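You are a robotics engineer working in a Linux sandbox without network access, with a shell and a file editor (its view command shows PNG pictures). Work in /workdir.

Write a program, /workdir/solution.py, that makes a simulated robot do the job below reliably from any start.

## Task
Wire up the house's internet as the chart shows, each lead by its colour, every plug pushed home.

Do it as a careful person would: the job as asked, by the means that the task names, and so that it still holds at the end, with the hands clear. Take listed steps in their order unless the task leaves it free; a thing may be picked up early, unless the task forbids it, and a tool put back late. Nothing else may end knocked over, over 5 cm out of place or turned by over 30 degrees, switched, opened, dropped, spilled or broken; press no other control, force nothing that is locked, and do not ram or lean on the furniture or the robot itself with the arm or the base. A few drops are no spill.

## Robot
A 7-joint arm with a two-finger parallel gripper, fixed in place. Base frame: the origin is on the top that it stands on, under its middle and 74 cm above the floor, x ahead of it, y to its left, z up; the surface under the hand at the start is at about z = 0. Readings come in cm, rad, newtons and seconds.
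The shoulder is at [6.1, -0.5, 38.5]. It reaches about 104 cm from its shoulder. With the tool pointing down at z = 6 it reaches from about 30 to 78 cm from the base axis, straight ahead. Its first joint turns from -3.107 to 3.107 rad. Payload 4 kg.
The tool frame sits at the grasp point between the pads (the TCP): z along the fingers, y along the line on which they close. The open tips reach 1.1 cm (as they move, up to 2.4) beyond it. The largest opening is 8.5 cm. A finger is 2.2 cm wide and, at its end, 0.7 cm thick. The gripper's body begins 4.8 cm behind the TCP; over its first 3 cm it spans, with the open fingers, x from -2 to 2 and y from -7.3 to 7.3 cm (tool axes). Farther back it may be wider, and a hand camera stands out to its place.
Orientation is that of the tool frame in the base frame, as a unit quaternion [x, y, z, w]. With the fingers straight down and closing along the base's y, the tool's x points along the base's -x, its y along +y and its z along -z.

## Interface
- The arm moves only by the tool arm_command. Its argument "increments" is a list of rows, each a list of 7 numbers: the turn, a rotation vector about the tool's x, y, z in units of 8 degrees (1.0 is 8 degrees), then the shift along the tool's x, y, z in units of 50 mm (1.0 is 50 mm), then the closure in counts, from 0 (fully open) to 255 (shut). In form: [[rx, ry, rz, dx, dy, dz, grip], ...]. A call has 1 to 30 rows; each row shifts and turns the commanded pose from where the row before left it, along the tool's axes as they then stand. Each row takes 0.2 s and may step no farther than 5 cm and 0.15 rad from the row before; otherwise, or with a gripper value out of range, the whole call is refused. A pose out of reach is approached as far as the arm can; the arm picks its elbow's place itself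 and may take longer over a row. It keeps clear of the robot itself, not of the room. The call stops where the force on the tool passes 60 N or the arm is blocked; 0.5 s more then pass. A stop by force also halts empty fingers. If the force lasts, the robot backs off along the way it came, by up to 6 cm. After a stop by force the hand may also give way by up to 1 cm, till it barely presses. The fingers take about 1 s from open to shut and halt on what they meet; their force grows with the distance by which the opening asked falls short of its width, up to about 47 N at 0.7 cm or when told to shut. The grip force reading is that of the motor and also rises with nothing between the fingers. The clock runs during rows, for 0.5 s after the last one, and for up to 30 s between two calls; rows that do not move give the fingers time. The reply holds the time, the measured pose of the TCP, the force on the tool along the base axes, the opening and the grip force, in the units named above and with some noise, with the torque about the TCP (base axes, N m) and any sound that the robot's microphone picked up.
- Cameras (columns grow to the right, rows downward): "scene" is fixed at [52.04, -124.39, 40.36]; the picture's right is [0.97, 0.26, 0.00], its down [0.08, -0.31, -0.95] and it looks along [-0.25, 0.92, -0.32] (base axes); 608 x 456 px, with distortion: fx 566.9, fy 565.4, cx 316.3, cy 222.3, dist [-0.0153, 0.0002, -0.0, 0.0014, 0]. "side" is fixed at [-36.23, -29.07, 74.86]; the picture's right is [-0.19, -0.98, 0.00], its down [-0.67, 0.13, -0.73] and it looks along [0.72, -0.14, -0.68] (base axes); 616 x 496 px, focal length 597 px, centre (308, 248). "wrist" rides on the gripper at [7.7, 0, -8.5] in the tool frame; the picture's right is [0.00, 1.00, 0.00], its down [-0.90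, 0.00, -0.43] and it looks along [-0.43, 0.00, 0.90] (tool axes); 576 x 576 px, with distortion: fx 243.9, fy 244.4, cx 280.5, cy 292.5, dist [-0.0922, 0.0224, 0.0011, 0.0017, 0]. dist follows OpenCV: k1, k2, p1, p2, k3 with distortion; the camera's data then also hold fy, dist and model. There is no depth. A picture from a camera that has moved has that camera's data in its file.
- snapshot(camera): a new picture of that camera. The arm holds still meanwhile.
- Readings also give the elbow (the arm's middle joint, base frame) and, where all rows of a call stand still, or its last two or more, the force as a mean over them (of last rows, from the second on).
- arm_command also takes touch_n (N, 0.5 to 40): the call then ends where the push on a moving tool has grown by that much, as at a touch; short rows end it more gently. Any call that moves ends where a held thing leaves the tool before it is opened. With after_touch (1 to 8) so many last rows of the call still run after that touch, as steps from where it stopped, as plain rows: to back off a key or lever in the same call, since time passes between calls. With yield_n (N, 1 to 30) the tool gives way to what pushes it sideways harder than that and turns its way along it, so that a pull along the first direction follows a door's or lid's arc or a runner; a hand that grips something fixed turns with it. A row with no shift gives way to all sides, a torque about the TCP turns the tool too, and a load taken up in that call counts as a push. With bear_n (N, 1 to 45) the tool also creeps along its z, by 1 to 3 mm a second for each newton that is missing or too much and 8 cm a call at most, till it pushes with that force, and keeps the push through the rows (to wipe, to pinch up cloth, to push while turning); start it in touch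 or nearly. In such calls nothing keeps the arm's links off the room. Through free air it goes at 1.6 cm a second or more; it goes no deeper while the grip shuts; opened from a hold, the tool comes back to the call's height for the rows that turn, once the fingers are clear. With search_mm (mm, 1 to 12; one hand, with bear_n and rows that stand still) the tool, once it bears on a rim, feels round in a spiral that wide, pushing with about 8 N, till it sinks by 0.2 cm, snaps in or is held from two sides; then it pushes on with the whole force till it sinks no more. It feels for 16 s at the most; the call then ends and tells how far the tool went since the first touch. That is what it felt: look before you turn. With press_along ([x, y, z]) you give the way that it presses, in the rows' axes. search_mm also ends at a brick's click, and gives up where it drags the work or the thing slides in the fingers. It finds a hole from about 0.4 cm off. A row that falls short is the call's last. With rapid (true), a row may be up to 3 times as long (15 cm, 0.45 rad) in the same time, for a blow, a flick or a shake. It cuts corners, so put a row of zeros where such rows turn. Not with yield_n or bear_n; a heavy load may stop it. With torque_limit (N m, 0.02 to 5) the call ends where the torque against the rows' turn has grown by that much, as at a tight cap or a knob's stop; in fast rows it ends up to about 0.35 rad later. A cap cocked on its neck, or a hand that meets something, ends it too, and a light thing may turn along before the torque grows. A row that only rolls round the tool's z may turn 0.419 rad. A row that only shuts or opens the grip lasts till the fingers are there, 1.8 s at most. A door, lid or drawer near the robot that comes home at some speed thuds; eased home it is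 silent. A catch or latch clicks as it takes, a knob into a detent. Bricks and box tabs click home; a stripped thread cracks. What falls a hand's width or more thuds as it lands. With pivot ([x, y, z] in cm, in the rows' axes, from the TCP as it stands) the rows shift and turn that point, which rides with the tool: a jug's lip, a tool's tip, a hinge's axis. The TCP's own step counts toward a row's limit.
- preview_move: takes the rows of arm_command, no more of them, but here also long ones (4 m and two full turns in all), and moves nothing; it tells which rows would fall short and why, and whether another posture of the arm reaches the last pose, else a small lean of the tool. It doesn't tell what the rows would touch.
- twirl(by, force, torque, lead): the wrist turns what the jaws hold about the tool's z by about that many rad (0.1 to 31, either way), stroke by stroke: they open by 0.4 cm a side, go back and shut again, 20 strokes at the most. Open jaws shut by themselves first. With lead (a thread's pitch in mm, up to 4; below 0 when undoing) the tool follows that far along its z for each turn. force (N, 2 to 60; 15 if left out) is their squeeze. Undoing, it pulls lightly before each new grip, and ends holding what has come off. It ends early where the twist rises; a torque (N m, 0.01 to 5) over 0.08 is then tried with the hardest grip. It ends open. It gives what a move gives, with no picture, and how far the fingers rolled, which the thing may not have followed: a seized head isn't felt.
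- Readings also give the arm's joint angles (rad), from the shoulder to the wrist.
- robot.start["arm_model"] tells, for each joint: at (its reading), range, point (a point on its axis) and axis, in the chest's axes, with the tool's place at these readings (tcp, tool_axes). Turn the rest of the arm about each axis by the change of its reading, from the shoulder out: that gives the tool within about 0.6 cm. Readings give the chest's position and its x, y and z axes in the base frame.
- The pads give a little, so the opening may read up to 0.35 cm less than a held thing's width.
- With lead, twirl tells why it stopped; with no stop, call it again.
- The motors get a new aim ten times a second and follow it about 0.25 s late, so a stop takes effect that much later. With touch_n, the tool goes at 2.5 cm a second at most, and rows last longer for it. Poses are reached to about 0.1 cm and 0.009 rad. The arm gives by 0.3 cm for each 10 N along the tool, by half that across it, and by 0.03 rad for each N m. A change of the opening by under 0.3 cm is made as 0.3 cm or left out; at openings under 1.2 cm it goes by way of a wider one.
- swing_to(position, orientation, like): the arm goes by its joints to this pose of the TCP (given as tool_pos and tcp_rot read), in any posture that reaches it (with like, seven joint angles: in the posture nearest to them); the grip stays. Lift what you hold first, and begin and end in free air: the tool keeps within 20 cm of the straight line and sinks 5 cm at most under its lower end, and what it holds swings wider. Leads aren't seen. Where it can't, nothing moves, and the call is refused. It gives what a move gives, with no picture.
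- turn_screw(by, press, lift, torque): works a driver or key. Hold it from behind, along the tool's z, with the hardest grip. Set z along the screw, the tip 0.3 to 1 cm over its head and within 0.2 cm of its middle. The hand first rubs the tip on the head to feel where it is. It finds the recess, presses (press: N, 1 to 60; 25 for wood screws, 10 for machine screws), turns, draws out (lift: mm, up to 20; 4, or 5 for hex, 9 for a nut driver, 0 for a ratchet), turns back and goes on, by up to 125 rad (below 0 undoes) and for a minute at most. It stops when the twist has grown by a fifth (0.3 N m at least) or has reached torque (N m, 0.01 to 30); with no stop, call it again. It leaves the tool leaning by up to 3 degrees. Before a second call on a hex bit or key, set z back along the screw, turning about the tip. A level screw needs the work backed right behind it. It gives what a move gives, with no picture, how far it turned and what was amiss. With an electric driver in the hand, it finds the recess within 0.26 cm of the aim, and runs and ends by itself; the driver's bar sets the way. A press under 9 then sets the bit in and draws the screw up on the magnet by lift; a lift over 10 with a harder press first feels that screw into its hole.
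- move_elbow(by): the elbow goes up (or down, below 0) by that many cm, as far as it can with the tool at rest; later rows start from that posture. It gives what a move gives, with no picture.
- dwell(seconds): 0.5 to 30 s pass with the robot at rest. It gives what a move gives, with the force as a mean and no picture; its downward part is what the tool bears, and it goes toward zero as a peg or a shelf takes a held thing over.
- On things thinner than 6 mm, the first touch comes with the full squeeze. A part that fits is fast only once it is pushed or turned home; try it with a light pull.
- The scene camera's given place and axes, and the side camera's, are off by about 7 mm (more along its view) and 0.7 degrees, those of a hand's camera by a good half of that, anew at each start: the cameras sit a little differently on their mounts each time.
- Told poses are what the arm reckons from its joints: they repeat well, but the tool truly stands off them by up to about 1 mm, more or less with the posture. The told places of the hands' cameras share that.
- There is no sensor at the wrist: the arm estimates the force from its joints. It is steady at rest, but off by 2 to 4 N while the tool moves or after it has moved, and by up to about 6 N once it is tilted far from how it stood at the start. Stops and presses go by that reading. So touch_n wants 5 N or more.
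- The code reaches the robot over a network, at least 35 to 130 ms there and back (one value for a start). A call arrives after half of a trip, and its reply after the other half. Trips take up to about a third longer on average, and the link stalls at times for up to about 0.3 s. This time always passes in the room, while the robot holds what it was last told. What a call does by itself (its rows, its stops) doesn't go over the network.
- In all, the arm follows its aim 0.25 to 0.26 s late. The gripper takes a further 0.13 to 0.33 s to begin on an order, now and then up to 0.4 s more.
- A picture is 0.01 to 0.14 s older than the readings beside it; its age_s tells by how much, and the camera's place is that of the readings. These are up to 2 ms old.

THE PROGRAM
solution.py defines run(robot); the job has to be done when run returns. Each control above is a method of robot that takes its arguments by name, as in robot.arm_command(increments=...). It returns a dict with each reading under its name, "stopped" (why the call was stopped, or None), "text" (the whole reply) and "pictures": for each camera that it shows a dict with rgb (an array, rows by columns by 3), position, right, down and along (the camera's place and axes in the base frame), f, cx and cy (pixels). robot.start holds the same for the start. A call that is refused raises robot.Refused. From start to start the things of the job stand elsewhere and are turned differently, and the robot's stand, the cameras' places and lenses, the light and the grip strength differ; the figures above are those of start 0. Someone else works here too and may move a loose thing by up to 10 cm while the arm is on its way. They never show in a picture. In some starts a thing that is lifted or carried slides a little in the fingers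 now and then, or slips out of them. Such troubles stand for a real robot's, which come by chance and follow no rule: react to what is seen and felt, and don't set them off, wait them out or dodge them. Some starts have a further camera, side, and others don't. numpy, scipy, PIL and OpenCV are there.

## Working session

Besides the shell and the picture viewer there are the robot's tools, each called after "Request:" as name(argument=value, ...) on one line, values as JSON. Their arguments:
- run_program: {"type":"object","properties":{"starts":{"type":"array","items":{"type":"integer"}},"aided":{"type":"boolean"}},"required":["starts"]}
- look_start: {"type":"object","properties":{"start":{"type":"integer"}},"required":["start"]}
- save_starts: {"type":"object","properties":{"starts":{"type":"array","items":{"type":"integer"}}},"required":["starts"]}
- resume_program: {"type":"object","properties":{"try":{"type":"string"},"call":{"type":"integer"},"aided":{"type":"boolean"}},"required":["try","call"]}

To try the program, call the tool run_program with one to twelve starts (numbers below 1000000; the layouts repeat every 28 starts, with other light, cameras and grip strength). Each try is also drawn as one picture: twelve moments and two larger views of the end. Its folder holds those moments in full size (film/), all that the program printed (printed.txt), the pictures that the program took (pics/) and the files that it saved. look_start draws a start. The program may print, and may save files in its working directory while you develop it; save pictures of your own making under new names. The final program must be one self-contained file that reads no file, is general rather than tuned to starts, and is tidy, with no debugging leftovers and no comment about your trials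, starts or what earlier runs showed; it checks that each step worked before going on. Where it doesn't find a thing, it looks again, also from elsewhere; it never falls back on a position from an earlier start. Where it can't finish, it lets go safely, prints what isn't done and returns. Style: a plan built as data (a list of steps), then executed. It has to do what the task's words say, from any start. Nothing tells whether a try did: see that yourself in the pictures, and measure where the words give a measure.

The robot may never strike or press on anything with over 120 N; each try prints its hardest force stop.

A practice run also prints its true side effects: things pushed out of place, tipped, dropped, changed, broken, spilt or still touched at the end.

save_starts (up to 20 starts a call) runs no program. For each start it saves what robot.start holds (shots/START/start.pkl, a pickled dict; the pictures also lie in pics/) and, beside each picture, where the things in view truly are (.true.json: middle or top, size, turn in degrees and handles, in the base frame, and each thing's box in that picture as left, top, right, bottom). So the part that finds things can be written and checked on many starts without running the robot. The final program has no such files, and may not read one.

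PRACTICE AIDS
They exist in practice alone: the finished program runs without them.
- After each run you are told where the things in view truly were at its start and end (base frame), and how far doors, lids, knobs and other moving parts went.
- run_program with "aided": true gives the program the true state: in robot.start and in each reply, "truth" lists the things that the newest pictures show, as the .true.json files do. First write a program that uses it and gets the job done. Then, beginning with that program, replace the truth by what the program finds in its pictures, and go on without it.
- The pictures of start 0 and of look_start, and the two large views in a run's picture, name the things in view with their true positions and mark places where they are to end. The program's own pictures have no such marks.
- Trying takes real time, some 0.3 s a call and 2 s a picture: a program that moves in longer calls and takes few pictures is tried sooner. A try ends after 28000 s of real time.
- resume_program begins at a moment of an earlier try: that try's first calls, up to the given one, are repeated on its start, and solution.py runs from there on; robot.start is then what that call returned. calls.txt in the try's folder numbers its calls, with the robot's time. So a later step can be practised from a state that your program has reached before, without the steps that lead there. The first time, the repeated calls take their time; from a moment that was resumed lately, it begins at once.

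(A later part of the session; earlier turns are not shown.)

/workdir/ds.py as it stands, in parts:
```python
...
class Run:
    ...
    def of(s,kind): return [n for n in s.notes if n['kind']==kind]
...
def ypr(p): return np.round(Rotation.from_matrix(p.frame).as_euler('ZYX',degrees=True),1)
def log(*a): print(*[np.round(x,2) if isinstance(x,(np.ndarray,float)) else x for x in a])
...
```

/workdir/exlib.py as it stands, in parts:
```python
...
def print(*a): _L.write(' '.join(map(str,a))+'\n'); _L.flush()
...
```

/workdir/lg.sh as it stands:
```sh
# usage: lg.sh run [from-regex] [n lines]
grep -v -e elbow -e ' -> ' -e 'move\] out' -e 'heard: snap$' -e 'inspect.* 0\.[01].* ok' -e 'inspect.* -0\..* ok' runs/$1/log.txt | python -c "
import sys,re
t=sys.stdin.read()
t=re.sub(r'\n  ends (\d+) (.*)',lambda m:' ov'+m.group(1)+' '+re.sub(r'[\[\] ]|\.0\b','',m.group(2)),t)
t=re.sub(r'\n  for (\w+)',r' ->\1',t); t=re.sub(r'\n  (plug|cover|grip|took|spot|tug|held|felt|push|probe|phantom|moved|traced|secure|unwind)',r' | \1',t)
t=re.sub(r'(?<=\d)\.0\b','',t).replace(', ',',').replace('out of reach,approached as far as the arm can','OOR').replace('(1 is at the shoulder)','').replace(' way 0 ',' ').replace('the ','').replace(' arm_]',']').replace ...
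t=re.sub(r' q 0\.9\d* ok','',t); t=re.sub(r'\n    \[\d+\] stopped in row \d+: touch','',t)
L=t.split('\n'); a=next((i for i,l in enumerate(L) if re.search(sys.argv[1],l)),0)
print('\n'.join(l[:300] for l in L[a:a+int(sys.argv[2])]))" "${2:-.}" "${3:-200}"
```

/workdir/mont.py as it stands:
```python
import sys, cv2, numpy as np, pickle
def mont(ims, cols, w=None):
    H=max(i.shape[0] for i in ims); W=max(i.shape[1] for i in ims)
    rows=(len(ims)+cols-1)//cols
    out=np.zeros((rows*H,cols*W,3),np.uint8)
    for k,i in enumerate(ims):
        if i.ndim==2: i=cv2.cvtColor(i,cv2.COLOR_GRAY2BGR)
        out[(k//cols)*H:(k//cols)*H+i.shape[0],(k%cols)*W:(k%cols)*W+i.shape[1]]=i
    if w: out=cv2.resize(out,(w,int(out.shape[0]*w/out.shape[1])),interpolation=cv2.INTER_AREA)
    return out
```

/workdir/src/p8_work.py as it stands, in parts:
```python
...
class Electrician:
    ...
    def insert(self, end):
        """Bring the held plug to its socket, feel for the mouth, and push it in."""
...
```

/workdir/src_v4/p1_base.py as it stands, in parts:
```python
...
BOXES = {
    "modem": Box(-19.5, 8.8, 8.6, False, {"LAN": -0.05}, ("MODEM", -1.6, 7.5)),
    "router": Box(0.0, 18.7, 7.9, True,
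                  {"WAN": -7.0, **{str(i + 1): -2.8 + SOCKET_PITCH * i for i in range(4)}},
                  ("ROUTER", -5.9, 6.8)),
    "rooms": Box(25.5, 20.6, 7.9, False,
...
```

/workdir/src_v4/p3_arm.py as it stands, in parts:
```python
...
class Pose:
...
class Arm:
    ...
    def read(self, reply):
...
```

Request:
run_program(starts=[563,591,619,605,606,610,612,613,614,620,621,607], aided=true)

```text
start 563: the program ran to its end; ended at 947 s after 727 calls; force stops 0; side effects: none; picture: runs/031_start563/film.png
truly, at the start (base frame, cm): yellow lead middle [6.3, -48.4, 0.4]; yellow plug middle [20.2, -48.0, 0.7], turned -102.0 degrees; yellow plug middle [14.7, -56.9, 0.8], turned -108.0 degrees; blue lead middle [34.8, -61.9, 0.4]; blue plug middle [44.4, -53.7, 0.7], turned -68.0 degrees; blue plug middle [47.4, -61.2, 0.7], turned -68.0 degrees; green lead middle [11.4, -39.9, 0.4]; green plug middle [12.9, -27.4, 0.7], turned -25.0 degrees; green plug middle [20.2, -30.9, 0.7], turned -25.0 degrees; red lead middle [48.4, -75.6, 0.4]; red plug middle [55.9, -65.4, 0.7], turned -55.0 degrees; red plug middle [60.5, -72.0, 0.7], turned -55.0 degrees; grey lead middle [23.6, -55.7, 0.4]; grey plug middle [32.8, -47.0, 0.7], turned -64.0 degrees; grey plug middle [36.0, -54.3, 0.7], turned -66.0 degrees
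truly, at the end (base frame, cm): yellow lead middle [17.7, -38.6, 1.7]; yellow plug middle [22.1, -26.7, 3.5], turned -45.0 degrees; yellow plug middle [30.9, -35.5, 3.4], turned -45.0 degrees; blue lead middle [34.8, -54.3, 1.6]; blue plug middle [33.9, -38.5, 3.4], turned -45.0 degrees; blue plug middle [50.4, -55.0, 3.4], turned -46.0 degrees; green lead middle [38.6, -57.3, 2.4]; green plug middle [36.2, -40.9, 3.3], turned -45.0 degrees; green plug middle [55.0, -59.7, 3.4], turned -46.0 degrees; red lead middle [35.1, -56.2, 1.7]; red plug middle [38.6, -43.3, 3.4], turned -43.0 degrees; red plug middle [48.1, -52.7, 3.4], turned -45.0 degrees; grey lead middle [43.3, -62.0, 1.8]; grey plug middle [40.9, -45.6, 3.4], turned -44.0 degrees; grey plug middle [59.7, -64.3, 3.4], turned -47.0 degrees
blue lead: the fingers met something on their way down
All ten plugs are home.

start 591: the program ran to its end; ended at 1084 s after 853 calls; force stops 0; side effects: none; picture: runs/031_start591/film.png
truly, at the start (base frame, cm): yellow lead middle [6.3, -48.4, 0.4]; yellow plug middle [20.2, -48.0, 0.7], turned -102.0 degrees; yellow plug middle [14.7, -56.9, 0.8], turned -108.0 degrees; blue lead middle [34.8, -61.9, 0.4]; blue plug middle [44.4, -53.7, 0.7], turned -68.0 degrees; blue plug middle [47.4, -61.2, 0.7], turned -68.0 degrees; green lead middle [11.4, -39.9, 0.4]; green plug middle [12.9, -27.4, 0.7], turned -25.0 degrees; green plug middle [20.2, -30.9, 0.7], turned -25.0 degrees; red lead middle [48.4, -75.6, 0.4]; red plug middle [55.9, -65.4, 0.7], turned -55.0 degrees; red plug middle [60.5, -72.0, 0.7], turned -55.0 degrees; grey lead middle [23.6, -55.7, 0.4]; grey plug middle [32.8, -47.0, 0.7], turned -64.0 degrees; grey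 plug middle [36.0, -54.3, 0.7], turned -66.0 degrees; wiring chart middle [66.6, -34.7, 13.3], turned -45.0 degrees
truly, at the end (base frame, cm): yellow lead middle [17.5, -38.3, 1.9]; yellow plug middle [22.1, -26.7, 3.5], turned -46.0 degrees; yellow plug middle [30.9, -35.6, 3.4], turned -45.0 degrees; blue lead middle [34.7, -54.2, 1.6]; blue plug middle [33.9, -38.5, 3.4], turned -44.0 degrees; blue plug middle [50.4, -55.0, 3.4], turned -46.0 degrees; green lead middle [38.6, -57.3, 2.3]; green plug middle [36.2, -40.9, 3.3], turned -45.0 degrees; green plug middle [55.0, -59.7, 3.4], turned -46.0 degrees; red lead middle [35.5, -56.5, 1.7]; red plug middle [38.6, -43.2, 3.4], turned -44.0 degrees; red plug middle [48.1, -52.7, 3.4], turned -45.0 degrees; grey lead middle [43.3, -61.9, 1.8]; grey plug middle [40.9, -45.5, 3.4], turned -44.0 degrees; grey plug middle [59.7, -64.3, 3.4], turned -46.0 degrees
grey lead: the plug does not go in
red lead: the plug does not go in
All ten plugs are home.

start 619: the program ran to its end; ended at 1090 s after 890 calls; force stops 0; side effects: none; picture: runs/031_start619/film.png
truly, at the start (base frame, cm): yellow lead middle [6.3, -48.4, 0.4]; yellow plug middle [20.2, -48.0, 0.7], turned -102.0 degrees; yellow plug middle [14.7, -56.9, 0.8], turned -108.0 degrees; blue lead middle [34.8, -61.9, 0.4]; blue plug middle [44.4, -53.7, 0.7], turned -68.0 degrees; blue plug middle [47.4, -61.2, 0.7], turned -68.0 degrees; green lead middle [11.4, -39.9, 0.4]; green plug middle [12.9, -27.4, 0.7], turned -25.0 degrees; green plug middle [20.2, -30.9, 0.7], turned -25.0 degrees; red lead middle [48.4, -75.6, 0.4]; red plug middle [55.9, -65.4, 0.7], turned -55.0 degrees; red plug middle [60.5, -72.0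, 0.7], turned -55.0 degrees; grey lead middle [23.6, -55.7, 0.4]; grey plug middle [32.8, -47.0, 0.7], turned -64.0 degrees; grey plug middle [36.0, -54.3, 0.7], turned -66.0 degrees; wiring chart middle [66.6, -34.7, 13.3], turned -45.0 degrees
truly, at the end (base frame, cm): yellow lead middle [18.3, -39.5, 1.8]; yellow plug middle [22.1, -26.7, 3.4], turned -45.0 degrees; yellow plug middle [30.9, -35.5, 3.4], turned -45.0 degrees; blue lead middle [35.2, -54.3, 1.7]; blue plug middle [33.9, -38.5, 3.4], turned -44.0 degrees; blue plug middle [50.4, -55.0, 3.4], turned -45.0 degrees; green lead middle [38.6, -57.3, 2.4]; green plug middle [36.2, -40.9, 3.4], turned -45.0 degrees; green plug middle [55.0, -59.7, 3.4], turned -46.0 degrees; red lead middle [35.3, -56.3, 1.7]; red plug middle [38.6, -43.2, 3.4], turned -44.0 degrees; red plug middle [48.1, -52.7, 3.4], turned -45.0 degrees; grey lead middle [43.9, -60.0, 2.5]; grey plug middle [40.9, -45.5, 3.4], turned -45.0 degrees; grey plug middle [59.8, -64.4, 3.4], turned -45.0 degrees
grey lead: the fingers met something on their way down
blue lead: the arm met resistance on its way
red lead: the plug does not go in
All ten plugs are home.

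start 605: the program ran to its end; ended at 790 s after 643 calls; force stops 0; side effects: none; picture: runs/031_start605/film.png
truly, at the start (base frame, cm): yellow lead middle [21.3, -52.0, 0.5]; yellow plug middle [26.6, -40.3, 0.7], turned -42.0 degrees; yellow plug middle [32.4, -46.1, 0.7], turned -44.0 degrees; blue lead middle [35.5, -63.1, 0.4]; blue plug middle [40.8, -51.7, 0.7], turned -44.0 degrees; blue plug middle [46.6, -57.2, 0.7], turned -44.0 degrees; green lead middle [11.3, -29.7, 0.4]; green plug middle [13.8, -17.4, 0.7], turned -30.0 degrees; green plug middle [20.8, -21.4, 0.7], turned -30.0 degrees; red lead middle [38.7, -74.9, 0.3]; red plug middle [43.0, -63.1, 0.7], turned -38.0 degrees; red plug middle [49.3, -68.0, 0.7], turned -39.0 degrees; grey lead middle [29.3, -48.2, 0.4]; grey plug middle [34.3, -36.7, 0.7], turned -42.0 degrees; grey plug middle [40.3, -42.0, 0.7], turned -42.0 degrees; wiring chart middle [58.2, -21.6, 13.3], turned -42.0 degrees
truly, at the end (base frame, cm): yellow lead middle [18.3, -32.4, 1.8]; yellow plug middle [22.1, -19.6, 3.4], turned -45.0 degrees; yellow plug middle [30.9, -28.5, 3.4], turned -45.0 degrees; blue lead middle [34.8, -47.2, 1.6]; blue plug middle [33.9, -31.5, 3.4], turned -45.0 degrees; blue plug middle [50.4, -47.9, 3.4], turned -45.0 degrees; green lead middle [38.6, -50.3, 2.4]; green plug middle [36.2, -33.8, 3.4], turned -45.0 degrees; green plug middle [55.1, -52.6, 3.4], turned -46.0 degrees; red lead middle [35.1, -49.1, 1.8]; red plug middle [38.6, -36.1, 3.4], turned -44.0 degrees; red plug middle [48.1, -45.6, 3.4], turned -45.0 degrees; grey lead middle [43.3, -54.8, 1.8]; grey plug middle [40.9, -38.5, 3.4], turned -45.0 degrees; grey plug middle [59.7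, -57.3, 3.4], turned -46.0 degrees; wiring chart middle [58.2, -21.6, 13.3], turned -42.0 degrees
All ten plugs are home.

start 606: the program ran to its end; ended at 808 s after 637 calls; force stops 0; side effects: none; picture: runs/031_start606/film.png
truly, at the start (base frame, cm): yellow lead middle [8.5, -42.8, 0.4]; yellow plug middle [14.0, -31.4, 0.7], turned -45.0 degrees; yellow plug middle [19.7, -37.0, 0.7], turned -45.0 degrees; blue lead middle [28.1, -64.0, 0.8]; blue plug middle [34.8, -53.5, 0.7], turned -53.0 degrees; blue plug middle [39.7, -59.8, 0.7], turned -53.0 degrees; green lead middle [-5.5, -34.3, 0.4]; green plug middle [4.5, -26.6, 0.7], turned -71.0 degrees; green plug middle [7.1, -34.2, 0.7], turned -71.0 degrees; red lead middle [23.8, -75.5, 0.3]; red plug middle [32.2, -66.2, 0.7], turned -60.0 degrees; red plug middle [36.1, -73.1, 0.7], turned -61.0 degrees; grey lead middle [10.6, -54.4, 0.4]; grey plug middle [16.4, -43.2, 0.7], turned -46.0 degrees; grey plug middle [21.9, -49.0, 0.7], turned -46.0 degrees
truly, at the end (base frame, cm): yellow lead middle [11.3, -39.5, 1.8]; yellow plug middle [15.0, -26.7, 3.4], turned -45.0 degrees; yellow plug middle [23.9, -35.5, 3.4], turned -45.0 degrees; blue lead middle [27.8, -54.3, 1.9]; blue plug middle [26.8, -38.5, 3.4], turned -44.0 degrees; blue plug middle [43.3, -55.0, 3.4], turned -45.0 degrees; green lead middle [31.4, -57.3, 2.5]; green plug middle [29.2, -40.9, 3.4], turned -45.0 degrees; green plug middle [47.9, -59.7, 3.4], turned -47.0 degrees; red lead middle [28.0, -56.2, 1.8]; red plug middle [31.5, -43.2, 3.4], turned -44.0 degrees; red plug middle [41.0, -52.7, 3.4], turned -45.0 degrees; grey lead middle [36.1, -61.9, 2.0]; grey plug middle [33.8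, -45.5, 3.4], turned -44.0 degrees; grey plug middle [52.6, -64.3, 3.4], turned -47.0 degrees; wiring chart middle [49.6, -23.9, 13.3], turned -50.0 degrees
All ten plugs are home.

start 610: the program ran to its end; ended at 809 s after 630 calls; force stops 0; side effects: none; picture: runs/031_start610/film.png
truly, at the start (base frame, cm): yellow lead middle [18.0, -42.0, 0.4]; yellow plug middle [24.7, -31.4, 0.7], turned -51.0 degrees; yellow plug middle [29.8, -37.5, 0.7], turned -51.0 degrees; blue lead middle [20.7, -56.1, 0.4]; blue plug middle [30.7, -48.1, 0.8], turned -68.0 degrees; blue plug middle [32.9, -55.4, 0.7], turned -68.0 degrees; green lead middle [8.4, -46.0, 0.4]; green plug middle [12.6, -34.9, 0.7], turned -43.0 degrees; green plug middle [19.2, -38.5, 0.7], turned -40.0 degrees; red lead middle [43.0, -69.9, 0.4]; red plug middle [48.5, -58.5, 0.7], turned -44.0 degrees; red plug middle [54.2, -64.1, 0.7], turned -44.0 degrees; grey lead middle [28.4, -49.8, 0.4]; grey plug middle [35.4, -39.3, 0.7], turned -52.0 degrees; grey plug middle [40.3, -45.6, 0.7], turned -52.0 degrees
truly, at the end (base frame, cm): yellow lead middle [18.3, -32.4, 1.8]; yellow plug middle [22.1, -19.6, 3.4], turned -45.0 degrees; yellow plug middle [30.9, -28.5, 3.4], turned -45.0 degrees; blue lead middle [34.7, -47.1, 1.8]; blue plug middle [33.9, -31.5, 3.4], turned -44.0 degrees; blue plug middle [50.4, -47.9, 3.4], turned -46.0 degrees; green lead middle [38.7, -50.4, 2.4]; green plug middle [36.3, -33.8, 3.4], turned -43.0 degrees; green plug middle [55.1, -52.6, 3.4], turned -46.0 degrees; red lead middle [34.8, -48.8, 1.7]; red plug middle [38.6, -36.1, 3.4], turned -45.0 degrees; red plug middle [48.1, -45.6, 3.4], turned -45.0 degrees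; grey lead middle [43.2, -54.8, 1.8]; grey plug middle [40.9, -38.5, 3.4], turned -44.0 degrees; grey plug middle [59.6, -57.3, 3.4], turned -47.0 degrees; wiring chart middle [63.9, -29.0, 13.3], turned -36.0 degrees
All ten plugs are home.

start 612: the program ran to its end; ended at 879 s after 702 calls; force stops 0; side effects: none; picture: runs/031_start612/film.png
truly, at the start (base frame, cm): yellow lead middle [17.1, -39.2, 0.4]; yellow plug middle [21.4, -27.3, 0.7], turned -38.0 degrees; yellow plug middle [27.6, -32.3, 0.7], turned -38.0 degrees; blue lead middle [32.3, -52.8, 0.4]; blue plug middle [40.2, -43.0, 0.7], turned -58.0 degrees; blue plug middle [44.5, -49.8, 0.7], turned -58.0 degrees; green lead middle [8.8, -23.8, 0.4]; green plug middle [13.4, -12.1, 0.7], turned -40.0 degrees; green plug middle [19.5, -17.2, 0.7], turned -40.0 degrees; red lead middle [44.6, -58.3, 0.4]; red plug middle [54.2, -50.1, 0.7], turned -68.0 degrees; red plug middle [57.2, -57.5, 0.7], turned -68.0 degrees; grey lead middle [26.4, -44.4, 0.4]; grey plug middle [32.3, -33.3, 0.7], turned -46.0 degrees; grey plug middle [37.8, -39.0, 0.7], turned -46.0 degrees
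truly, at the end (base frame, cm): yellow lead middle [18.3, -25.3, 1.8]; yellow plug middle [22.1, -12.6, 3.4], turned -45.0 degrees; yellow plug middle [30.9, -21.4, 3.4], turned -45.0 degrees; blue lead middle [34.7, -40.2, 1.7]; blue plug middle [33.9, -24.4, 3.4], turned -43.0 degrees; blue plug middle [50.4, -40.9, 3.4], turned -46.0 degrees; green lead middle [38.6, -43.2, 2.4]; green plug middle [36.2, -26.7, 3.4], turned -45.0 degrees; green plug middle [55.1, -45.5, 3.4], turned -46.0 degrees; red lead middle [35.1, -42.0, 1.8]; red plug middle [38.6, -29.0, 3.4], turned -45.0 degrees; red plug middle [48.1, -38.5, 3.4], turned -45.0 degrees; grey lead middle [43.3, -47.8, 1.8]; grey plug middle [40.9, -31.4, 3.4], turned -44.0 degrees; grey plug middle [59.7, -50.2, 3.4], turned -47.0 degrees
blue lead: the plug does not go in
All ten plugs are home.

start 613: the program ran to its end; ended at 1136 s after 954 calls; force stops 0; side effects: none; picture: runs/031_start613/film.png
truly, at the start (base frame, cm): yellow lead middle [21.9, -35.6, 0.4]; yellow plug middle [31.2, -26.9, 0.7], turned -65.0 degrees; yellow plug middle [34.5, -34.2, 0.7], turned -65.0 degrees; blue lead middle [41.9, -65.8, 0.5]; blue plug middle [43.4, -53.2, 0.7], turned -26.0 degrees; blue plug middle [50.6, -56.8, 0.7], turned -26.0 degrees; green lead middle [7.0, -33.0, 0.4]; green plug middle [18.0, -26.8, 0.7], turned -79.0 degrees; green plug middle [19.5, -34.7, 0.7], turned -79.0 degrees; red lead middle [47.4, -67.1, 0.4]; red plug middle [56.2, -57.9, 0.7], turned -62.0 degrees; red plug middle [59.8, -65.1, 0.7], turned -61.0 degrees; grey lead middle [35.6, -52.9, 0.4]; grey plug middle [40.1, -41.1, 0.7], turned -40.0 degrees; grey plug middle [46.3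, -46.2, 0.7], turned -40.0 degrees
truly, at the end (base frame, cm): yellow lead middle [25.4, -32.4, 1.8]; yellow plug middle [29.2, -19.6, 3.4], turned -45.0 degrees; yellow plug middle [38.0, -28.5, 3.4], turned -45.0 degrees; blue lead middle [41.8, -47.0, 1.6]; blue plug middle [41.0, -31.4, 3.4], turned -45.0 degrees; blue plug middle [57.5, -47.9, 3.4], turned -46.0 degrees; green lead middle [45.6, -50.2, 2.4]; green plug middle [43.3, -33.8, 3.4], turned -45.0 degrees; green plug middle [62.1, -52.6, 3.4], turned -47.0 degrees; red lead middle [42.3, -49.2, 1.8]; red plug middle [45.7, -36.1, 3.4], turned -45.0 degrees; red plug middle [55.1, -45.6, 3.4], turned -45.0 degrees; grey lead middle [50.3, -54.8, 1.8]; grey plug middle [48.0, -38.5, 3.4], turned -44.0 degrees; grey plug middle [66.8, -57.3, 3.4], turned -47.0 degrees; wiring chart middle [62.8, -19.0, 13.3], turned -51.0 degrees
blue lead: the plug does not go in
grey lead: the fingers met something on their way down
grey lead: the plug has not stayed in its socket
grey lead: the plug lies out of the hand's reach
grey lead: the plug lies out of the hand's reach
grey lead: the plug lies out of the hand's reach
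All ten plugs are home.

start 614: the program ran to its end; ended at 783 s after 614 calls; force stops 1, the hardest at 60 N; side effects: none; picture: runs/031_start614/film.png
truly, at the start (base frame, cm): yellow lead middle [17.7, -39.8, 0.4]; yellow plug middle [24.9, -29.4, 0.7], turned -53.0 degrees; yellow plug middle [29.7, -35.8, 0.7], turned -53.0 degrees; blue lead middle [29.1, -57.4, 0.5]; blue plug middle [34.8, -46.0, 0.7], turned -45.0 degrees; blue plug middle [40.3, -51.8, 0.7], turned -46.0 degrees; green lead middle [9.8, -32.5, 0.4]; green plug middle [10.9, -19.9, 0.7], turned -23.0 degrees; green plug middle [18.2, -23.1, 0.7], turned -23.0 degrees; red lead middle [41.9, -75.6, 0.3]; red plug middle [46.8, -64.0, 0.7], turned -42.0 degrees; red plug middle [52.8, -69.3, 0.7], turned -42.0 degrees; grey lead middle [29.3, -52.2, 0.4]; grey plug middle [33.8, -41.2, 0.7], turned -46.0 degrees; grey plug middle [40.8, -45.4, 0.7], turned -43.0 degrees
truly, at the end (base frame, cm): yellow lead middle [18.3, -32.4, 1.8]; yellow plug middle [22.1, -19.6, 3.4], turned -45.0 degrees; yellow plug middle [30.9, -28.5, 3.4], turned -45.0 degrees; blue lead middle [34.5, -46.9, 1.6]; blue plug middle [33.9, -31.5, 3.4], turned -46.0 degrees; blue plug middle [50.4, -47.9, 3.4], turned -45.0 degrees; green lead middle [38.8, -50.4, 2.3]; green plug middle [36.2, -33.8, 3.3], turned -45.0 degrees; green plug middle [55.0, -52.6, 3.4], turned -46.0 degrees; red lead middle [35.9, -49.7, 1.7]; red plug middle [38.6, -36.1, 3.4], turned -44.0 degrees; red plug middle [48.1, -45.7, 3.4], turned -44.0 degrees; grey lead middle [43.2, -54.8, 1.8]; grey plug middle [40.9, -38.5, 3.4], turned -44.0 degrees; grey plug middle [59.7, -57.2, 3.4], turned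 -47.0 degrees; wiring chart middle [57.6, -18.3, 13.3], turned -38.0 degrees
All ten plugs are home.

start 620: the program ran to its end; ended at 1090 s after 818 calls; force stops 0; side effects: none; picture: runs/031_start620/film.png
truly, at the start (base frame, cm): yellow lead middle [45.7, -27.7, 0.5]; yellow plug middle [42.6, -15.7, 0.7], turned -2.0 degrees; yellow plug middle [49.3, -15.8, 0.7], turned 1.0 degrees; blue lead middle [61.3, -25.8, 0.4]; blue plug middle [59.2, -13.3, 0.7], turned -10.0 degrees; blue plug middle [67.1, -14.8, 0.7], turned -7.0 degrees; green lead middle [26.7, -27.3, 0.4]; green plug middle [21.1, -16.0, 0.7], turned 8.0 degrees; green plug middle [29.0, -14.9, 0.7], turned 8.0 degrees; red lead middle [69.2, -38.4, 0.1]; red plug middle [66.7, -26.1, 0.7], turned -10.0 degrees; red plug middle [77.4, -27.7, 0.7], turned -22.0 degrees; grey lead middle [48.3, -25.2, 0.4]; grey plug middle [46.3, -11.9, 0.7], turned -9.0 degrees; grey plug middle [55.1, -15.2, 0.7], turned -11.0 degrees; wiring chart middle [37.8, 11.9, 13.3], turned 5.0 degrees
truly, at the end (base frame, cm): yellow lead middle [28.2, -13.6, 3.1]; yellow plug middle [24.5, -8.3, 3.4], turned 0.0 degrees; yellow plug middle [36.9, -8.3, 3.4], turned -2.0 degrees; blue lead middle [53.0, -18.8, 1.6]; blue plug middle [41.2, -8.3, 3.4], turned 1.0 degrees; blue plug middle [64.5, -8.3, 3.4], turned -2.0 degrees; green lead middle [57.9, -18.2, 2.4]; green plug middle [44.5, -8.3, 3.3], turned 0.0 degrees; green plug middle [71.1, -8.3, 3.4], turned -1.0 degrees; red lead middle [54.7, -19.9, 1.7]; red plug middle [47.8, -8.3, 3.4], turned 1.0 degrees; red plug middle [61.3, -8.3, 3.4], turned 0.0 degrees; grey lead middle [64.3, -18.2, 1.8]; grey plug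 middle [51.1, -8.3, 3.4], turned 1.0 degrees; grey plug middle [77.7, -8.3, 3.4], turned -1.0 degrees; wiring chart middle [37.8, 11.9, 13.3], turned 5.0 degrees
yellow lead: the plug does not go in
red lead: the arm met resistance on its way
yellow lead: the arm met resistance on its way
All ten plugs are home.

start 621: the program ran to its end; ended at 838 s after 642 calls; force stops 0; side effects: none; picture: runs/031_start621/film.png
truly, at the start (base frame, cm): yellow lead middle [26.0, -45.6, 0.5]; yellow plug middle [31.4, -34.2, 0.7], turned -44.0 degrees; yellow plug middle [37.2, -39.8, 0.7], turned -44.0 degrees; blue lead middle [36.7, -57.4, 0.4]; blue plug middle [45.4, -48.2, 0.7], turned -62.0 degrees; blue plug middle [49.1, -55.3, 0.7], turned -62.0 degrees; green lead middle [3.7, -32.1, 0.4]; green plug middle [13.8, -24.7, 0.7], turned -72.0 degrees; green plug middle [16.3, -32.3, 0.7], turned -72.0 degrees; red lead middle [45.5, -69.2, 0.4]; red plug middle [53.6, -59.6, 0.7], turned -59.0 degrees; red plug middle [57.8, -66.4, 0.7], turned -59.0 degrees; grey lead middle [27.1, -48.1, 0.4]; grey plug middle [33.5, -37.3, 0.7], turned -49.0 degrees; grey plug middle [38.7, -43.3, 0.7], turned -49.0 degrees; wiring chart middle [62.8, -26.8, 13.3], turned -39.0 degrees
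truly, at the end (base frame, cm): yellow lead middle [18.4, -32.4, 1.7]; yellow plug middle [22.1, -19.7, 3.3], turned -45.0 degrees; yellow plug middle [30.9, -28.5, 3.4], turned -45.0 degrees; blue lead middle [34.7, -47.2, 1.6]; blue plug middle [33.9, -31.5, 3.4], turned -45.0 degrees; blue plug middle [50.4, -48.0, 3.4], turned -46.0 degrees; green lead middle [38.6, -50.2, 2.5]; green plug middle [36.2, -33.8, 3.4], turned -45.0 degrees; green plug middle [55.0, -52.6, 3.4], turned -46.0 degrees; red lead middle [35.7, -49.5, 1.8]; red plug middle [38.6, -36.1, 3.4], turned -45.0 degrees; red plug middle [48.1, -45.6, 3.4], turned -45.0 degrees; grey lead middle [43.2, -54.8, 1.8]; grey plug middle [40.9, -38.5, 3.4], turned -44.0 degrees; grey plug middle [59.7, -57.3, 3.4], turned -47.0 degrees; wiring chart middle [62.8, -26.8, 13.3], turned -39.0 degrees
All ten plugs are home.

start 607: the program ran to its end; ended at 3182 s after 2582 calls; force stops 1, the hardest at 60 N; side effects: none; picture: runs/031_start607/film.png
truly, at the start (base frame, cm): yellow lead middle [7.6, -39.5, 0.5]; yellow plug middle [17.4, -32.6, 0.7], turned -77.0 degrees; yellow plug middle [20.7, -39.4, 0.7], turned -73.0 degrees; blue lead middle [32.9, -64.5, 0.4]; blue plug middle [36.5, -52.4, 0.7], turned -35.0 degrees; blue plug middle [43.0, -57.0, 0.7], turned -35.0 degrees; green lead middle [4.2, -32.0, 0.5]; green plug middle [10.3, -20.8, 0.7], turned -44.0 degrees; green plug middle [13.6, -25.3, 0.7], turned -33.0 degrees; red lead middle [38.6, -74.3, 0.4]; red plug middle [37.2, -61.8, 0.7], turned -11.0 degrees; red plug middle [45.0, -63.4, 0.7], turned -12.0 degrees; grey lead middle [26.9, -53.4, 0.4]; grey plug middle [27.7, -40.9, 0.7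], turned -22.0 degrees; grey plug middle [35.1, -43.9, 0.7], turned -22.0 degrees; wiring chart middle [45.8, -17.1, 13.3], turned -39.0 degrees
truly, at the end (base frame, cm): yellow lead middle [20.8, -37.7, 2.9]; yellow plug middle [18.6, -23.2, 3.4], turned -43.0 degrees; yellow plug middle [27.4, -32.1, 3.4], turned -44.0 degrees; blue lead middle [32.0, -51.4, 1.8]; blue plug middle [30.4, -35.0, 3.4], turned -43.0 degrees; blue plug middle [46.9, -51.5, 3.4], turned -45.0 degrees; green lead middle [34.3, -52.5, 2.6]; green plug middle [32.7, -37.3, 3.4], turned -47.0 degrees; green plug middle [51.5, -56.1, 3.4], turned -47.0 degrees; red lead middle [31.1, -52.2, 1.9]; red plug middle [35.0, -39.7, 3.4], turned -44.0 degrees; red plug middle [44.5, -49.1, 3.4], turned -46.0 degrees; grey lead middle [34.1, -57.6, 2.3]; grey plug middle [37.4, -42.0, 3.4], turned 137.0 degrees; grey plug middle [35.5, -69.2, 1.0], turned 80.0 degrees; wiring chart middle [45.8, -17.1, 13.3], turned -39.0 degrees
grey lead: the plug does not go in
grey lead: the plug does not go in
grey lead: the plug does not go in
grey lead: the fingers closed on nothing
grey lead: the fingers closed on more than the plug
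grey lead: the plug does not go in
grey lead: the plug does not go in
grey lead: the fingers closed on more than the plug
grey lead: the plug does not go in
grey lead: the plug does not go in
grey lead: the fingers closed on more than the plug
grey lead: the plug does not go in
grey lead: the plug does not go in
grey lead: the plug does not go in
grey lead: the plug does not go in
grey lead: the plug does not go in
Not done: grey lead into rooms 106
```

```bash
cd /workdir && ./lg.sh 031_start607 . 60 | cut -c1-360
```

```text
  chart 0.67 grey-4/106 blue-1/102 gree-2/104 red-3/101 yell-LAN/WAN
  chart 0.67 grey-4/106 blue-1/102 gree-2/104 red-3/101 yell-LAN/WAN ov2 -14,-9,-6,-11
yellow t 47 snap 15 call 40  ov2 -14,-9,-6,-11 ->WAN | plug [-6.5,-11.1,0.6] [-28,0,3] | grip 0 body in cost 0   ov2 14,-9,22,-8
red t 92 snap 22 call 77 ASIDE ov2 28,-11,21,-15 ->3 | plug [21,-15.3,0.7] [33,2,-3] | grip 35 body SHIFT cost 1.6   | spot [19.5,-21] 25 c 0.86
blue t 128 snap 28 call 107  ov2 14,-9,22,-8 ->102 | plug [21.8,-7.8,0.5] [9,0,-2] | grip 0 body in cost 0  
blue t 178 snap 37 call 154 ASIDE ov2 11,-6 ->1 | plug [11.3,-6.2,0.6] [11,1,-2] q 0.88 ok | grip 34 body SHIFT cost 1.6   | spot [5.4,-12] 25 c 0.62
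red t 220 snap 45 call 190 ASIDE ov2 18,-19,27,-11 ->101 | plug [27.5,-11.2,0.7] [27,1,-1] | grip 37 nose SHIFT cost 1.9   | spot [23,-22.5] 25 c 2.55
grey t 265 snap 53 call 228  ov2 7,-4,-1,-7 ->106 | plug [6.8,-4.1,0.6] [22,1,-0] q 0.89 ok | grip 20 boot in cost 1.16   | push 0.09 11  | push 0.09 12  | push 0.1 12  | push 0.08 10  | push 0.31 20  | push 0.09 12  | push 0.06 11 
  TROUBLE plug does not go in [33.2,-6,5.4] | spot [17.2,-12] 0 c 1.16
grey t 388 snap 58 call 319  ov2 4,-10,12,-9 ->106 | plug [12.2,-8.8,0.7] [7,0,13] q 0.88 ok | grip 22 boot in cost 1.51   | push 0.09 12  | push 0.06 13  | push 0.22 14  | push 0.02 12  | push 0.26 16  | push 0.05 12  | push 0.02 11 
  TROUBLE plug does not go in [33,-6.1,5.4] | spot [27.6,-12] 0 c 0.68
grey t 508 snap 65 call 416  ov2 24,-10,9,-12 ->106 | plug [23.8,-10.3,0.9] [-23,3,28] q 0.87 ok | grip 0 body SHIFT cost 1.6   | took 1.69 | spot [25.3,-9] -25 c 1.07
grey t 543 snap 71 call 447  ov2 25,-9,8,-12 ->106 | plug [25.2,-9.1,0.9] [-28,2,24] | grip 28 boot in cost 1.52   | push 0.32 20  | push 0.12 13  | push 0.16 12  | push 0.27 17  | push 0.16 12  | push 0.15 13  | push 0.1 11 
  TROUBLE plug does not go in [33.3,-6.1,4.9] | spot [32.1,-10.5] 0 c 0.96
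grey t 659 snap 78 call 543  ov2 26,-10,9,-13 ->4 | plug [9.1,-12.7,0.7] [68,-3,15] q 0.83 ok | cover 0.3 | grip 36 body SHIFT cost 2.14 way 0.02 slide [-1.4 -1.4]  | took 1.69 | spot [7.8,-15] 25 c 0.4
    [571] stopped in row 11: force on tool passed its limit at 60 N (readings are from after stop)
grey t 700 snap 84 call 577  ov2 23,-11,7,-15 ->4 | plug [7.6,-15.1,0.6] [62,-0,-5] | cover 0.09 | grip 37 nose SHIFT cost 2.1 slide [-1.4 -1.4]  | spot [1.7,-18] 25 c 0.64
grey t 739 snap 90 call 609  ov2 2,-17,22,-12 ->4 | plug [2.1,-17.1,0.6] [69,0,-5] q 0.89 ok | grip [-10.3,-1.6] cable SHIFT cost 2.42   | took 0.32 | tug [1,-11] to [7,-21] c 1.97
grey t 775 snap 95 call 637  ov2 7,-21,19,-23 ->4 | plug [7.5,-21.1,1.1] [36,-3,-5] q 0.89 ok | grip 1 body in cost 0.56   | held TRUE d=[-0.18,0.05,0.01] yaw+0 tilt89
grey t 825 snap 102 call 675  ov2 22,-21 ->106 | plug [21.6,-21,0.9] [-112,0,43] q 0.88 ok | grip 66 nose SHIFT cost 2.13   | took 0
  TROUBLE fingers closed on nothing [23.6,-21.5,3.8]
    [697] stopped in row 1: held thing left tool
grey t 859 snap 108 call 703  ov2 20,-20 ->106 | plug [20.1,-20.4,1.4] [-117,-12,26] q 0.81 TRUE d=[0.01,0.03,-0.05] yaw+4 tilt94 | grip 71 boot SHIFT cost 2.14 way 0.01   | spot [24.6,-19.5] -50 c 1.28
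grey t 899 snap 114 call 733  ov2 22,-18 ->106 | plug [22.2,-18.5,0.8] [-104,-2,37] | grip [-4.5,-0.1] cable SHIFT cost 2.18   | took 0.36 | tug [-5,-1] to [18,-18] c 2.89
grey t 936 snap 119 call 761  ov2 18,-17 ->106 | plug [17.6,-16.7,0.9] [-100,1,32] | grip 57 boot SHIFT cost 2.2   | spot [16.1,-15] -50 c 1.09
grey t 976 snap 125 call 791  ov2 18,-16 ->106 | plug [17.1,-15.8,0.9] [-96,2,34] | grip [-4.6,-0.2] cable SHIFT cost 2.43   | took 0.36 | tug [-3,-4] to [14,-17] c 2.45
grey t 1012 snap 130 call 819  ov2 13,-19 ->106 | plug [13.2,-18.7,0.9] [67,6,-44] q 0.78 TRUE d=[-0.38,0.08,0.13] yaw-2 tilt87 | grip 0 body SHIFT cost 1.63   | took 2.12
  TROUBLE fingers closed on more than plug [13.7,-18.9,3.1]
grey t 1045 snap 136 call 848  ov2 13,-19 ->106 | plug [13.2,-18.7,0.9] [68,5,-41] q 0.8 TRUE d=[-0.35,0.04,0.08] yaw-4 tilt87 | grip 1 body SHIFT cost 1.91   | took 1.51 | spot [13.2,-16.5] 25 c 1.12
grey t 1082 snap 142 call 878  ov2 14,-17 ->106 | plug [13.7,-17.4,1] [-115,2,40] q 0.86 ok | grip 67 boot SHIFT cost 2.5   | took 0.43 | tug [-5,-2] to [9,-17] c 4.71
grey t 1130 snap 152 call 922 ASIDE ov2 10,-19 ->106 | plug [10.5,-18.7,0.9] [-118,2,35] q 0.88 ok | grip 57 boot SHIFT cost 1.8   | spot [25.5,-13.5] -50 c 1.78
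blue t 1179 snap 160 call 958  ov2 -2,-19 ->1 | plug [-2.4,-18.7,0.7] [74,2,-4] q 0.89 ok | grip 0 body in cost 0  
red t 1232 snap 168 call 1000  ov2 28,-25,8,-15 ->3 | plug [8,-15.6,0.9] [4,4,4] | cover 0.1 | grip 1 body in cost 1.93 way 0.4  
red t 1279 snap 173 call 1035  ov2 26,-23 ->101 | plug [25.9,-22.7,0.5] [-90,1,4] | grip 0 body in cost 0  
grey t 1345 snap 184 call 1091 ASIDE ov2 21,-12 ->106 | plug [20.5,-11.8,1] [-73,8,24] q 0.91 TRUE d=[0.05,-0.09,0.08] yaw-4 tilt83 | grip 0 body SHIFT cost 1.6   | spot [22,-19.5] -25 c 0.85
green t 1388 snap 192 call 1127  ov2 -21,-4,-27,-5 ->104 | plug [-20.8,-3.7,0.6] [22,2,-2] | grip 26 boot in cost 0.9  
green t 1453 snap 198 call 1165  ov2 -9,-9 ->2 | plug [-8.5,-9.4,0.9] [72,12,-3] | cover 0.62 | grip 36 body SHIFT cost 1.78 slide [-1.4  1.4]  | spot [3.6,-21] 25 c 1.81
green t 1501 snap 204 call 1196  ov2 1,-17 ->2 | plug [0.5,-16.4,0.6] [59,1,-4] | cover 0.55 | grip 37 nose SHIFT cost 2.15 way 0.02 slide [-1.9 -0.5]  | spot [-1.5,-16.5] 25 c 1.46
green t 1542 snap 210 call 1227  ov2 -1,-17 ->2 | plug [-1.1,-16.6,0.6] [59,1,-3] | cover 0.4 | grip 46 body SHIFT cost 2.25 slide [-1.9 -0.5]  | spot [12,-24] 25 c 1.55
green t 1585 snap 216 call 1258  ov2 -1,-18 ->2 | plug [-1.5,-18.6,0.7] [73,2,-3] | grip 0 body in cost 0.5  
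yellow t 1641 snap 226 call 1305  ov2 3,-33 ->LAN | plug [3,-34.3,-1.8] [158,30,2] q 0.63 ok | cover 0.26 | grip [-5.4,0.1] cable SHIFT cost 2.18   | took 0.36 | tug [-11,9] to [-4,-25] c 7.88
yellow t 1680 snap 229 call 1328  ov2 -9,-24 ->LAN | plug [-8.9,-23.6,0.5] [145,-0,-3] q 0.87 ok | grip 53 body SHIFT cost 1.6   | spot [-11.9,-21] 75 c 1.8
yellow t 1718 snap 235 call 1358  ov2 -11,-21 ->LAN | plug [-10.9,-21.4,0.7] [122,-2,-2] q 0.89 ok | grip 0 body in cost 0.25   | push 1.43 28 snap
  inspect yellow LAN 0.02 TRUE d=[0.06,-0.09,-0.18] yaw+2 tilt89
  inspect yellow WAN -0.1 TRUE d=[0.06,-0.06,-0.18] yaw+1 tilt90
  inspect blue 1 -0.1 TRUE d=[0.06,-0.1,-0.18] yaw+1 tilt90
  inspect green 2 -0.1 TRUE d=[0.06,-0.06,-0.18] yaw+0 tilt90
  inspect red 3 -0.1 TRUE d=[-0.01,-0.08,-0.18] yaw+0 tilt90
  inspect grey 4 -0.06 TRUE d=[0.06,-0.1,-0.18] yaw+2 tilt91
  inspect red 101 -0.06 TRUE d=[0.06,-0.04,-0.18] yaw-1 tilt90
  inspect blue 102 -0.02 TRUE d=[-0.01,-0.06,-0.18] yaw-2 tilt90
  inspect green 104 -0.02 TRUE d=[0.06,-0.04,-0.18] yaw-2 tilt90
grey t 1812 snap 256 call 1441  ov2 23,-18 ->106 | plug [23.2,-17.6,0.9] [-70,1,28] | grip 28 boot in cost 1.02   | push 0.1 11  | push -0.03 15  | push 0.27 15  | push 0.09 13  | push 0.1 13  | push 0.3 18  | push 0.11 11 
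  TROUBLE plug does not go in [33.3,-6.1,5.1] | spot [32.2,-10.5] 0 c 0.58
grey t 1929 snap 261 call 1533  ov2 33,-13 ->106 | plug [32.8,-13.4,1.3] [-80,-7,32] q 0.88 TRUE d=[0.08,-0.16,-0.01] yaw+19 tilt100 | grip 20 boot in cost 1.41   | took 0.83 | spot [31.3,-18] -25 c 0.69
grey t 1969 snap 267 call 1565  ov2 32,-13 ->106 | plug [31.5,-13.4,1.2] [-60,-1,-10] q 0.9 TRUE d=[0.04,0.01,-0.18] yaw+5 tilt93 | grip 29 boot in cost 1.6   | held TRUE d=[0.02,-0.14,0.16] yaw+0 tilt96 | push -0.03 10  | push -0 12  | push -0.03 13  | push 0 13  | push -0.01 13  | push 0.13 13  | 
  TROUBLE plug does not go in [33.1,-6.1,5.1] | spot [23,-18] 0 c 1.12
grey t 2083 snap 274 call 1658  ov2 27,-9 ->106 | plug [26.7,-9.2,0.8] [7,-2,-22] q 0.87 ok | cover 0.38 | grip 44 body SHIFT cost 1.98 slide [ 0.5 -1.9]  | took 2.12
  TROUBLE fingers closed on more than plug [26.8,-10.2,3]
grey t 2112 snap 280 call 1687  ov2 26,-9 ->106 | plug [26.6,-9.2,1] [11,2,-46] q 0.89 ok | cover 0.46 | grip 30 boot in cost 2.11 slide [ 1.9 -0.5]  | push 0.16 14  | push 0.15 11  | push 0.19 15  | push 0.16 12  | push 0.15 13  | push 0.18 16  | push 0.15 12 
```

```bash
cd /workdir && for s in 591 619 612 613 620 614; do echo == $s; ./lg.sh 031_start$s . 200 | grep -B1 -e 'TROUBLE' -e 'force' | cut -c1-380; done
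```

```text
== 591
grey t 287 snap 54 call 234  ov2 10,-11,3,-7 ->106 | plug [9.9,-10.9,0.6] [-21,-0,1] q 0.84 ok | grip 23 boot in cost 1.36   | held TRUE d=[0.29,-0.05,0.13] yaw-1 tilt92 | push -0.06 12  | push -0.31 11  | push -0.08 14  | push -0.38 11  | push -0.14 12  | push -0.39 12 
  TROUBLE plug does not go in [32.9,-5.6,5.5] | spot [26.1,-12] 0 c 0.73
--
red t 551 snap 85 call 447  ov2 37,-13,31,-16 ->3 | plug [31.1,-15.4,0.7] [-8,1,-2] | grip 23 boot in cost 1.36   | held TRUE d=[-0,0.14,0.22] yaw+3 tilt97 | push -0.01 10  | push 0.01 11  | push -0.06 12  | push -0.05 11  | push -0.04 16  | push -0.01 11  | push 0.04 12 
  TROUBLE plug does not go in [3.1,-6.2,5.4] | spot [15.7,-19.5] 0 c 1.24
== 619
grey t 377 snap 65 call 302  ov2 5,-9 ->4 | plug [5.7,-9.1,0.6] [59,1,-8] q 0.89 ok | cover 0.06 | grip 0 body in cost 0.18  
  TROUBLE fingers met something on their way down [6.4,-9.5,3.6]
--
blue t 465 snap 82 call 384  | traced 42.5 [9.33,-7.67,2.21] ov3 9,-8TRACED ->1 | plug [9.3,-7.6,0.8] [40,7,4] q 0.78 ok | cover 0.67 | grip 3 body in cost 2.8 way 0.6 slide [3.5 3.5] 
  TROUBLE arm met resistance on its way [4.9,-6.8,9.7]
--
red t 600 snap 101 call 487  ov2 23,-22,32,-19 ->3 | plug [23.2,-21.8,0.6] [-9,2,-2] | grip 20 boot in cost 1.16   | held TRUE d=[0.03,0.17,0.05] yaw+5 tilt88 | push -0.04 14  | push -0.04 13  | push -0.06 16  | push -0.05 16  | push -0.03 11  | push -0.09 12  | push -0.06 10 
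  TROUBLE plug does not go in [3.4,-6.1,5.3] | spot [9.9,-12] 0 c 0.71
== 612
blue t 350 snap 65 call 290  ov2 9,-6 ->1 | plug [9.5,-6.1,0.8] [37,4,-5] q 0.84 ok | cover 0.08 | grip 19 boot in cost 1.39   | push -0 15  | push -0.01 14  | push 0 15  | push -0 16  | push 0.01 14  | push 0.03 15  | push 0.17 13 
  TROUBLE plug does not go in [-2.2,-6.1,5.4] | spot [-1.4,-10.5] 0 c 0.57
== 613
blue t 89 snap 22 call 79  ov2 14,-15,22,-12 ->102 | plug [22,-12.4,0.7] [18,2,-2] | grip 20 boot in cost 1.32 way 0.04   | push 0.24 16  | push -0 10  | push 0.19 12  | push -0.03 14  | push -0.04 13  | push 0.16 13  | push 0 14 
  TROUBLE plug does not go in [20,-6.1,5.5] | spot [20.6,-10.5] 0 c 0.79
--
  askew? 0.91 [-1.16,-0.54,-2.46]
  TROUBLE in secure fingers met something on their way down | secure None TRUE d=[-1.2,-0.68,-2.74] yaw-34 tilt90
  TROUBLE plug has not stayed in its socket [30.9,-2.2,12.3]
grey t 432 snap 63 call 370  ov2 5,-6,35,-2 ->106 | plug [34.3,-2.3,0.6] [-34,-1,1] q 0.89 TRUE d=[-0.16,-0.12,0.16] yaw+0 tilt90
  TROUBLE plug lies out of hand's reach [31.1,-5,8.6]
grey t 453 snap 68 call 392  ov2 5,-6,35,-2 ->106 | plug [34.3,-2.3,0.6] [-34,-1,0] q 0.89 ok
  TROUBLE plug lies out of hand's reach [30.8,-4.7,8.6]
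grey t 473 snap 73 call 414  ov2 5,-6,34,-2 ->106 | plug [34.3,-2.3,0.6] [-34,-0,-0] q 0.88 TRUE d=[-0.15,-0.11,0.15] yaw+0 tilt90
  TROUBLE plug lies out of hand's reach [30.6,-5.3,8.7]
== 620
yellow t 102 snap 24 call 77  ov2 -18,-12,3,-10 ->WAN | plug [3,-9.7,0.7] [-28,0,4] | grip 3 body in cost 0.82 way 0.15   | push 0.05 12  | push 0.08 12  | push 0.04 12  | push 0.29 19  | push 0.05 13  | push 0.1 13  | push 0.09 13 
  TROUBLE plug does not go in [-7,-4.8,6] | spot [-7,-10.5] 0 c 0.58
--
red t 612 snap 89 call 475  ov2 33,-21,10,-16 ->3 | plug [10.3,-16.2,0.7] [17,-1,-2] | cover 0.39 | grip 36 body SHIFT cost 1.81 slide [-1.   1.7]  | spot [12.3,-21] 25 c 0.61
  TROUBLE arm met resistance on its way [10.7,-16.6,8]
--
yellow t 957 snap 133 call 718  ov2 -6,-10 ->LAN | plug [-5.9,-9.4,0.6] [-12,2,1] q 0.74 ok | cover 0.18 | grip 2 body in cost 0.24 slide [1.7 1. ] 
  TROUBLE arm met resistance on its way [-5.9,-10.6,3.2]
== 614
green t 595 snap 94 call 466  ov2 -2,-14 ->2 | plug [-2,-14.2,0.9] [65,3,-19] | cover 0.27 | grip 37 nose SHIFT cost 2.15 way 0.02 slide [-1.9 -0.5]  | spot [5.1,-21] 0 c 1.08
    [494] stopped in row 1: force on tool passed its limit at 60 N (readings are from after stop)
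```

```bash
cd /workdir && cat > ins.py <<'E'
from ds import *
import re
def insertions(d):
    """one record per attempt that reached insert()"""
    r=Run(d); t=open(d+'/log.txt').read()
    blocks=re.split(r'\n(?=(?:grey|blue|red|green|yellow) t \d+)',t)[1:]
    heads=[re.match(r'(\w+) t \d+ snap (\d+) call (\d+)',b) for b in blocks]
    out=[]
    for k,(b,h) in enumerate(zip(blocks,heads)):
        s0,c0=int(h.group(2)),int(h.group(3)); s1=int(heads[k+1].group(2)) if k+1<len(heads) else len(r.snaps); c1=int(heads[k+1].group(3)) if k+1<len(heads) else 10**6
        g=re.search(r'grip (\d+) (\w+) in',b)
        if not g: continue
        tr=[(n,x) for n,x in r.rec['trace'] if s0<n<=s1 and x.startswith('push')]
        if not tr: continue
        snap=tr[0][0]-1
        ex=[n for n in r.of('examine') if s0<=n['snap']<=snap][-1]
        lab=re.search(r'for (\w+)',b).group(1); sock=[(n,lab) for n,bx in BOXES.items() if lab in bx.sockets][0]
        pr=re.search(r'probe (\S+) (\S+)',b); sn=re.search(r'\[(\d+) arm_\][^\n]*heard: snap',b)
        out.append(dict(run=r,d=d,colour=h.group(1),sock=sock,grip=int(g.group(1)),part=g.group(2),snap=snap,fail='does not go in' in b,probe=pr and (float(pr.group(1)),float(pr.group(2))),
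            snapcall=sn and int(sn.group(1)),roll=ypr(Pose(ex['place'],ex['frame']))[2],ex=ex,block=b,secure='secure' in b.split('inspect')[0]))
    return out
E
cat > /tmp/v4.py <<'E'
from ins import *
import collections
A=sum([insertions(d) for d in sorted(glob.glob('runs/031_*')+glob.glob('runs/030_*')+glob.glob('runs/028_*'))],[])
C=collections.Counter((a['part'],'fail' if a['fail'] else 'probe' if a['probe'] else 'secure' if a['secure'] else 'ok') for a in A if not ('607' in a['d'] and a['snap']>60 and a['colour']=='grey'))
print(sorted(C.items()))
for a in A:
    if (a['fail'] or a['probe'] or a['secure']) and not ('607' in a['d'] and a['snap']>80): print(a['d'][5:],a['colour'],a['sock'][1],a['part'],a['grip'],'roll',a['roll'],'FAIL'*a['fail'],a['probe'],'secure'*a['secure'],'footz %.2f'%a['run'].site.fronts['router'].foot[2])
print(np.round(sorted({a['d']:a['run'].site.fronts['router'].foot[2] for a in A}.values()),2))
print([t for t in A[0]['run'].snaps[A[0]['snap']]['truth'] if 'plug' in t['name']][:2])
E
python /tmp/v4.py
```

```text
[(('body', 'fail'), 1), (('body', 'ok'), 279), (('body', 'probe'), 13), (('boot', 'fail'), 12), (('boot', 'ok'), 67), (('boot', 'probe'), 1), (('boot', 'secure'), 1)]
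028_start26 grey 106 boot 20 roll 1.0 FAIL None  footz 0.01
028_start30 red 3 body 10 roll 4.3  (0.0, 0.28)  footz -0.03
028_start30 green 2 body 3 roll -17.4  (0.0, -0.28)  footz -0.03
028_start34 green 2 body 9 roll -4.8  (0.0, 0.28)  footz -0.07
028_start39 blue 1 body 0 roll -31.0  (0.0, -0.28)  footz 0.01
028_start41 green 2 body 3 roll -13.6  (-0.16, 0.0)  footz 0.02
028_start51 yellow WAN body 1 roll -7.0  (0.0, -0.28)  footz -0.01
028_start53 blue 102 boot 20 roll -2.5 FAIL None  footz -0.03
028_start53 green 2 body 3 roll -15.8  (-0.16, 0.0)  footz -0.03
030_start563 yellow WAN body 1 roll 4.6  (0.0, 0.28)  footz -0.05
030_start563 grey 106 boot 23 roll 3.5 FAIL None  footz -0.05
030_start563 grey 106 boot 24 roll -0.7  None secure footz -0.05
030_start564 yellow WAN body 3 roll 2.5  (0.0, -0.28)  footz -0.05
030_start565 grey 106 boot 20 roll 1.9 FAIL None  footz -0.04
030_start574 yellow LAN boot 17 roll 18.9 FAIL None  footz -0.02
030_start576 red 3 body 3 roll -7.1  (-0.16, 0.0)  footz -0.04
030_start579 red 101 boot 20 roll 1.2 FAIL None  footz -0.09
031_start563 yellow WAN body 0 roll 4.6  (0.0, 0.28)  footz -0.07
031_start563 yellow LAN body 0 roll 12.1  (0.0, 0.28)  footz -0.07
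031_start591 grey 106 boot 23 roll 1.5 FAIL None  footz -0.02
031_start591 red 3 boot 23 roll -2.3 FAIL None  footz -0.02
031_start607 grey 106 boot 20 roll -0.4 FAIL None  footz 0.13
031_start607 grey 106 boot 22 roll 13.2 FAIL None  footz 0.13
031_start607 grey 106 boot 28 roll 24.1 FAIL None  footz 0.13
031_start612 blue 1 boot 19 roll -5.4 FAIL None  footz -0.00
031_start613 blue 102 boot 20 roll -1.9 FAIL None  footz -0.01
031_start613 grey 106 boot 23 roll -1.2  (0.0, 0.28) secure footz -0.01
031_start613 green 2 body 5 roll -25.9  (0.0, -0.28)  footz -0.01
031_start619 red 3 boot 20 roll -1.6 FAIL None  footz -0.05
031_start620 yellow WAN body 3 roll 4.2 FAIL None  footz -0.04
[-0.09 -0.07 -0.07 -0.07 -0.06 -0.06 -0.05 -0.05 -0.05 -0.05 -0.05 -0.04
 -0.04 -0.04 -0.04 -0.04 -0.04 -0.03 -0.03 -0.03 -0.02 -0.02 -0.02 -0.02
 -0.01 -0.01 -0.01 -0.01 -0.   -0.    0.01  0.01  0.01  0.02  0.05  0.13]
[{'name': 'yellow plug', 'centre': [25.5, -27.6, 0.7], 'size': [1.6, 1.4, 5.1], 'yaw': -52.0, 'tilt': 90, 'foot_top_z': [0.0, 1.4]}, {'name': 'yellow plug', 'centre': [29.5, -29.9, 7.0], 'size': [1.6, 1.4, 5.1], 'yaw': -45.0, 'tilt': 90, 'foot_top_z': [6.3, 7.7]}]
```

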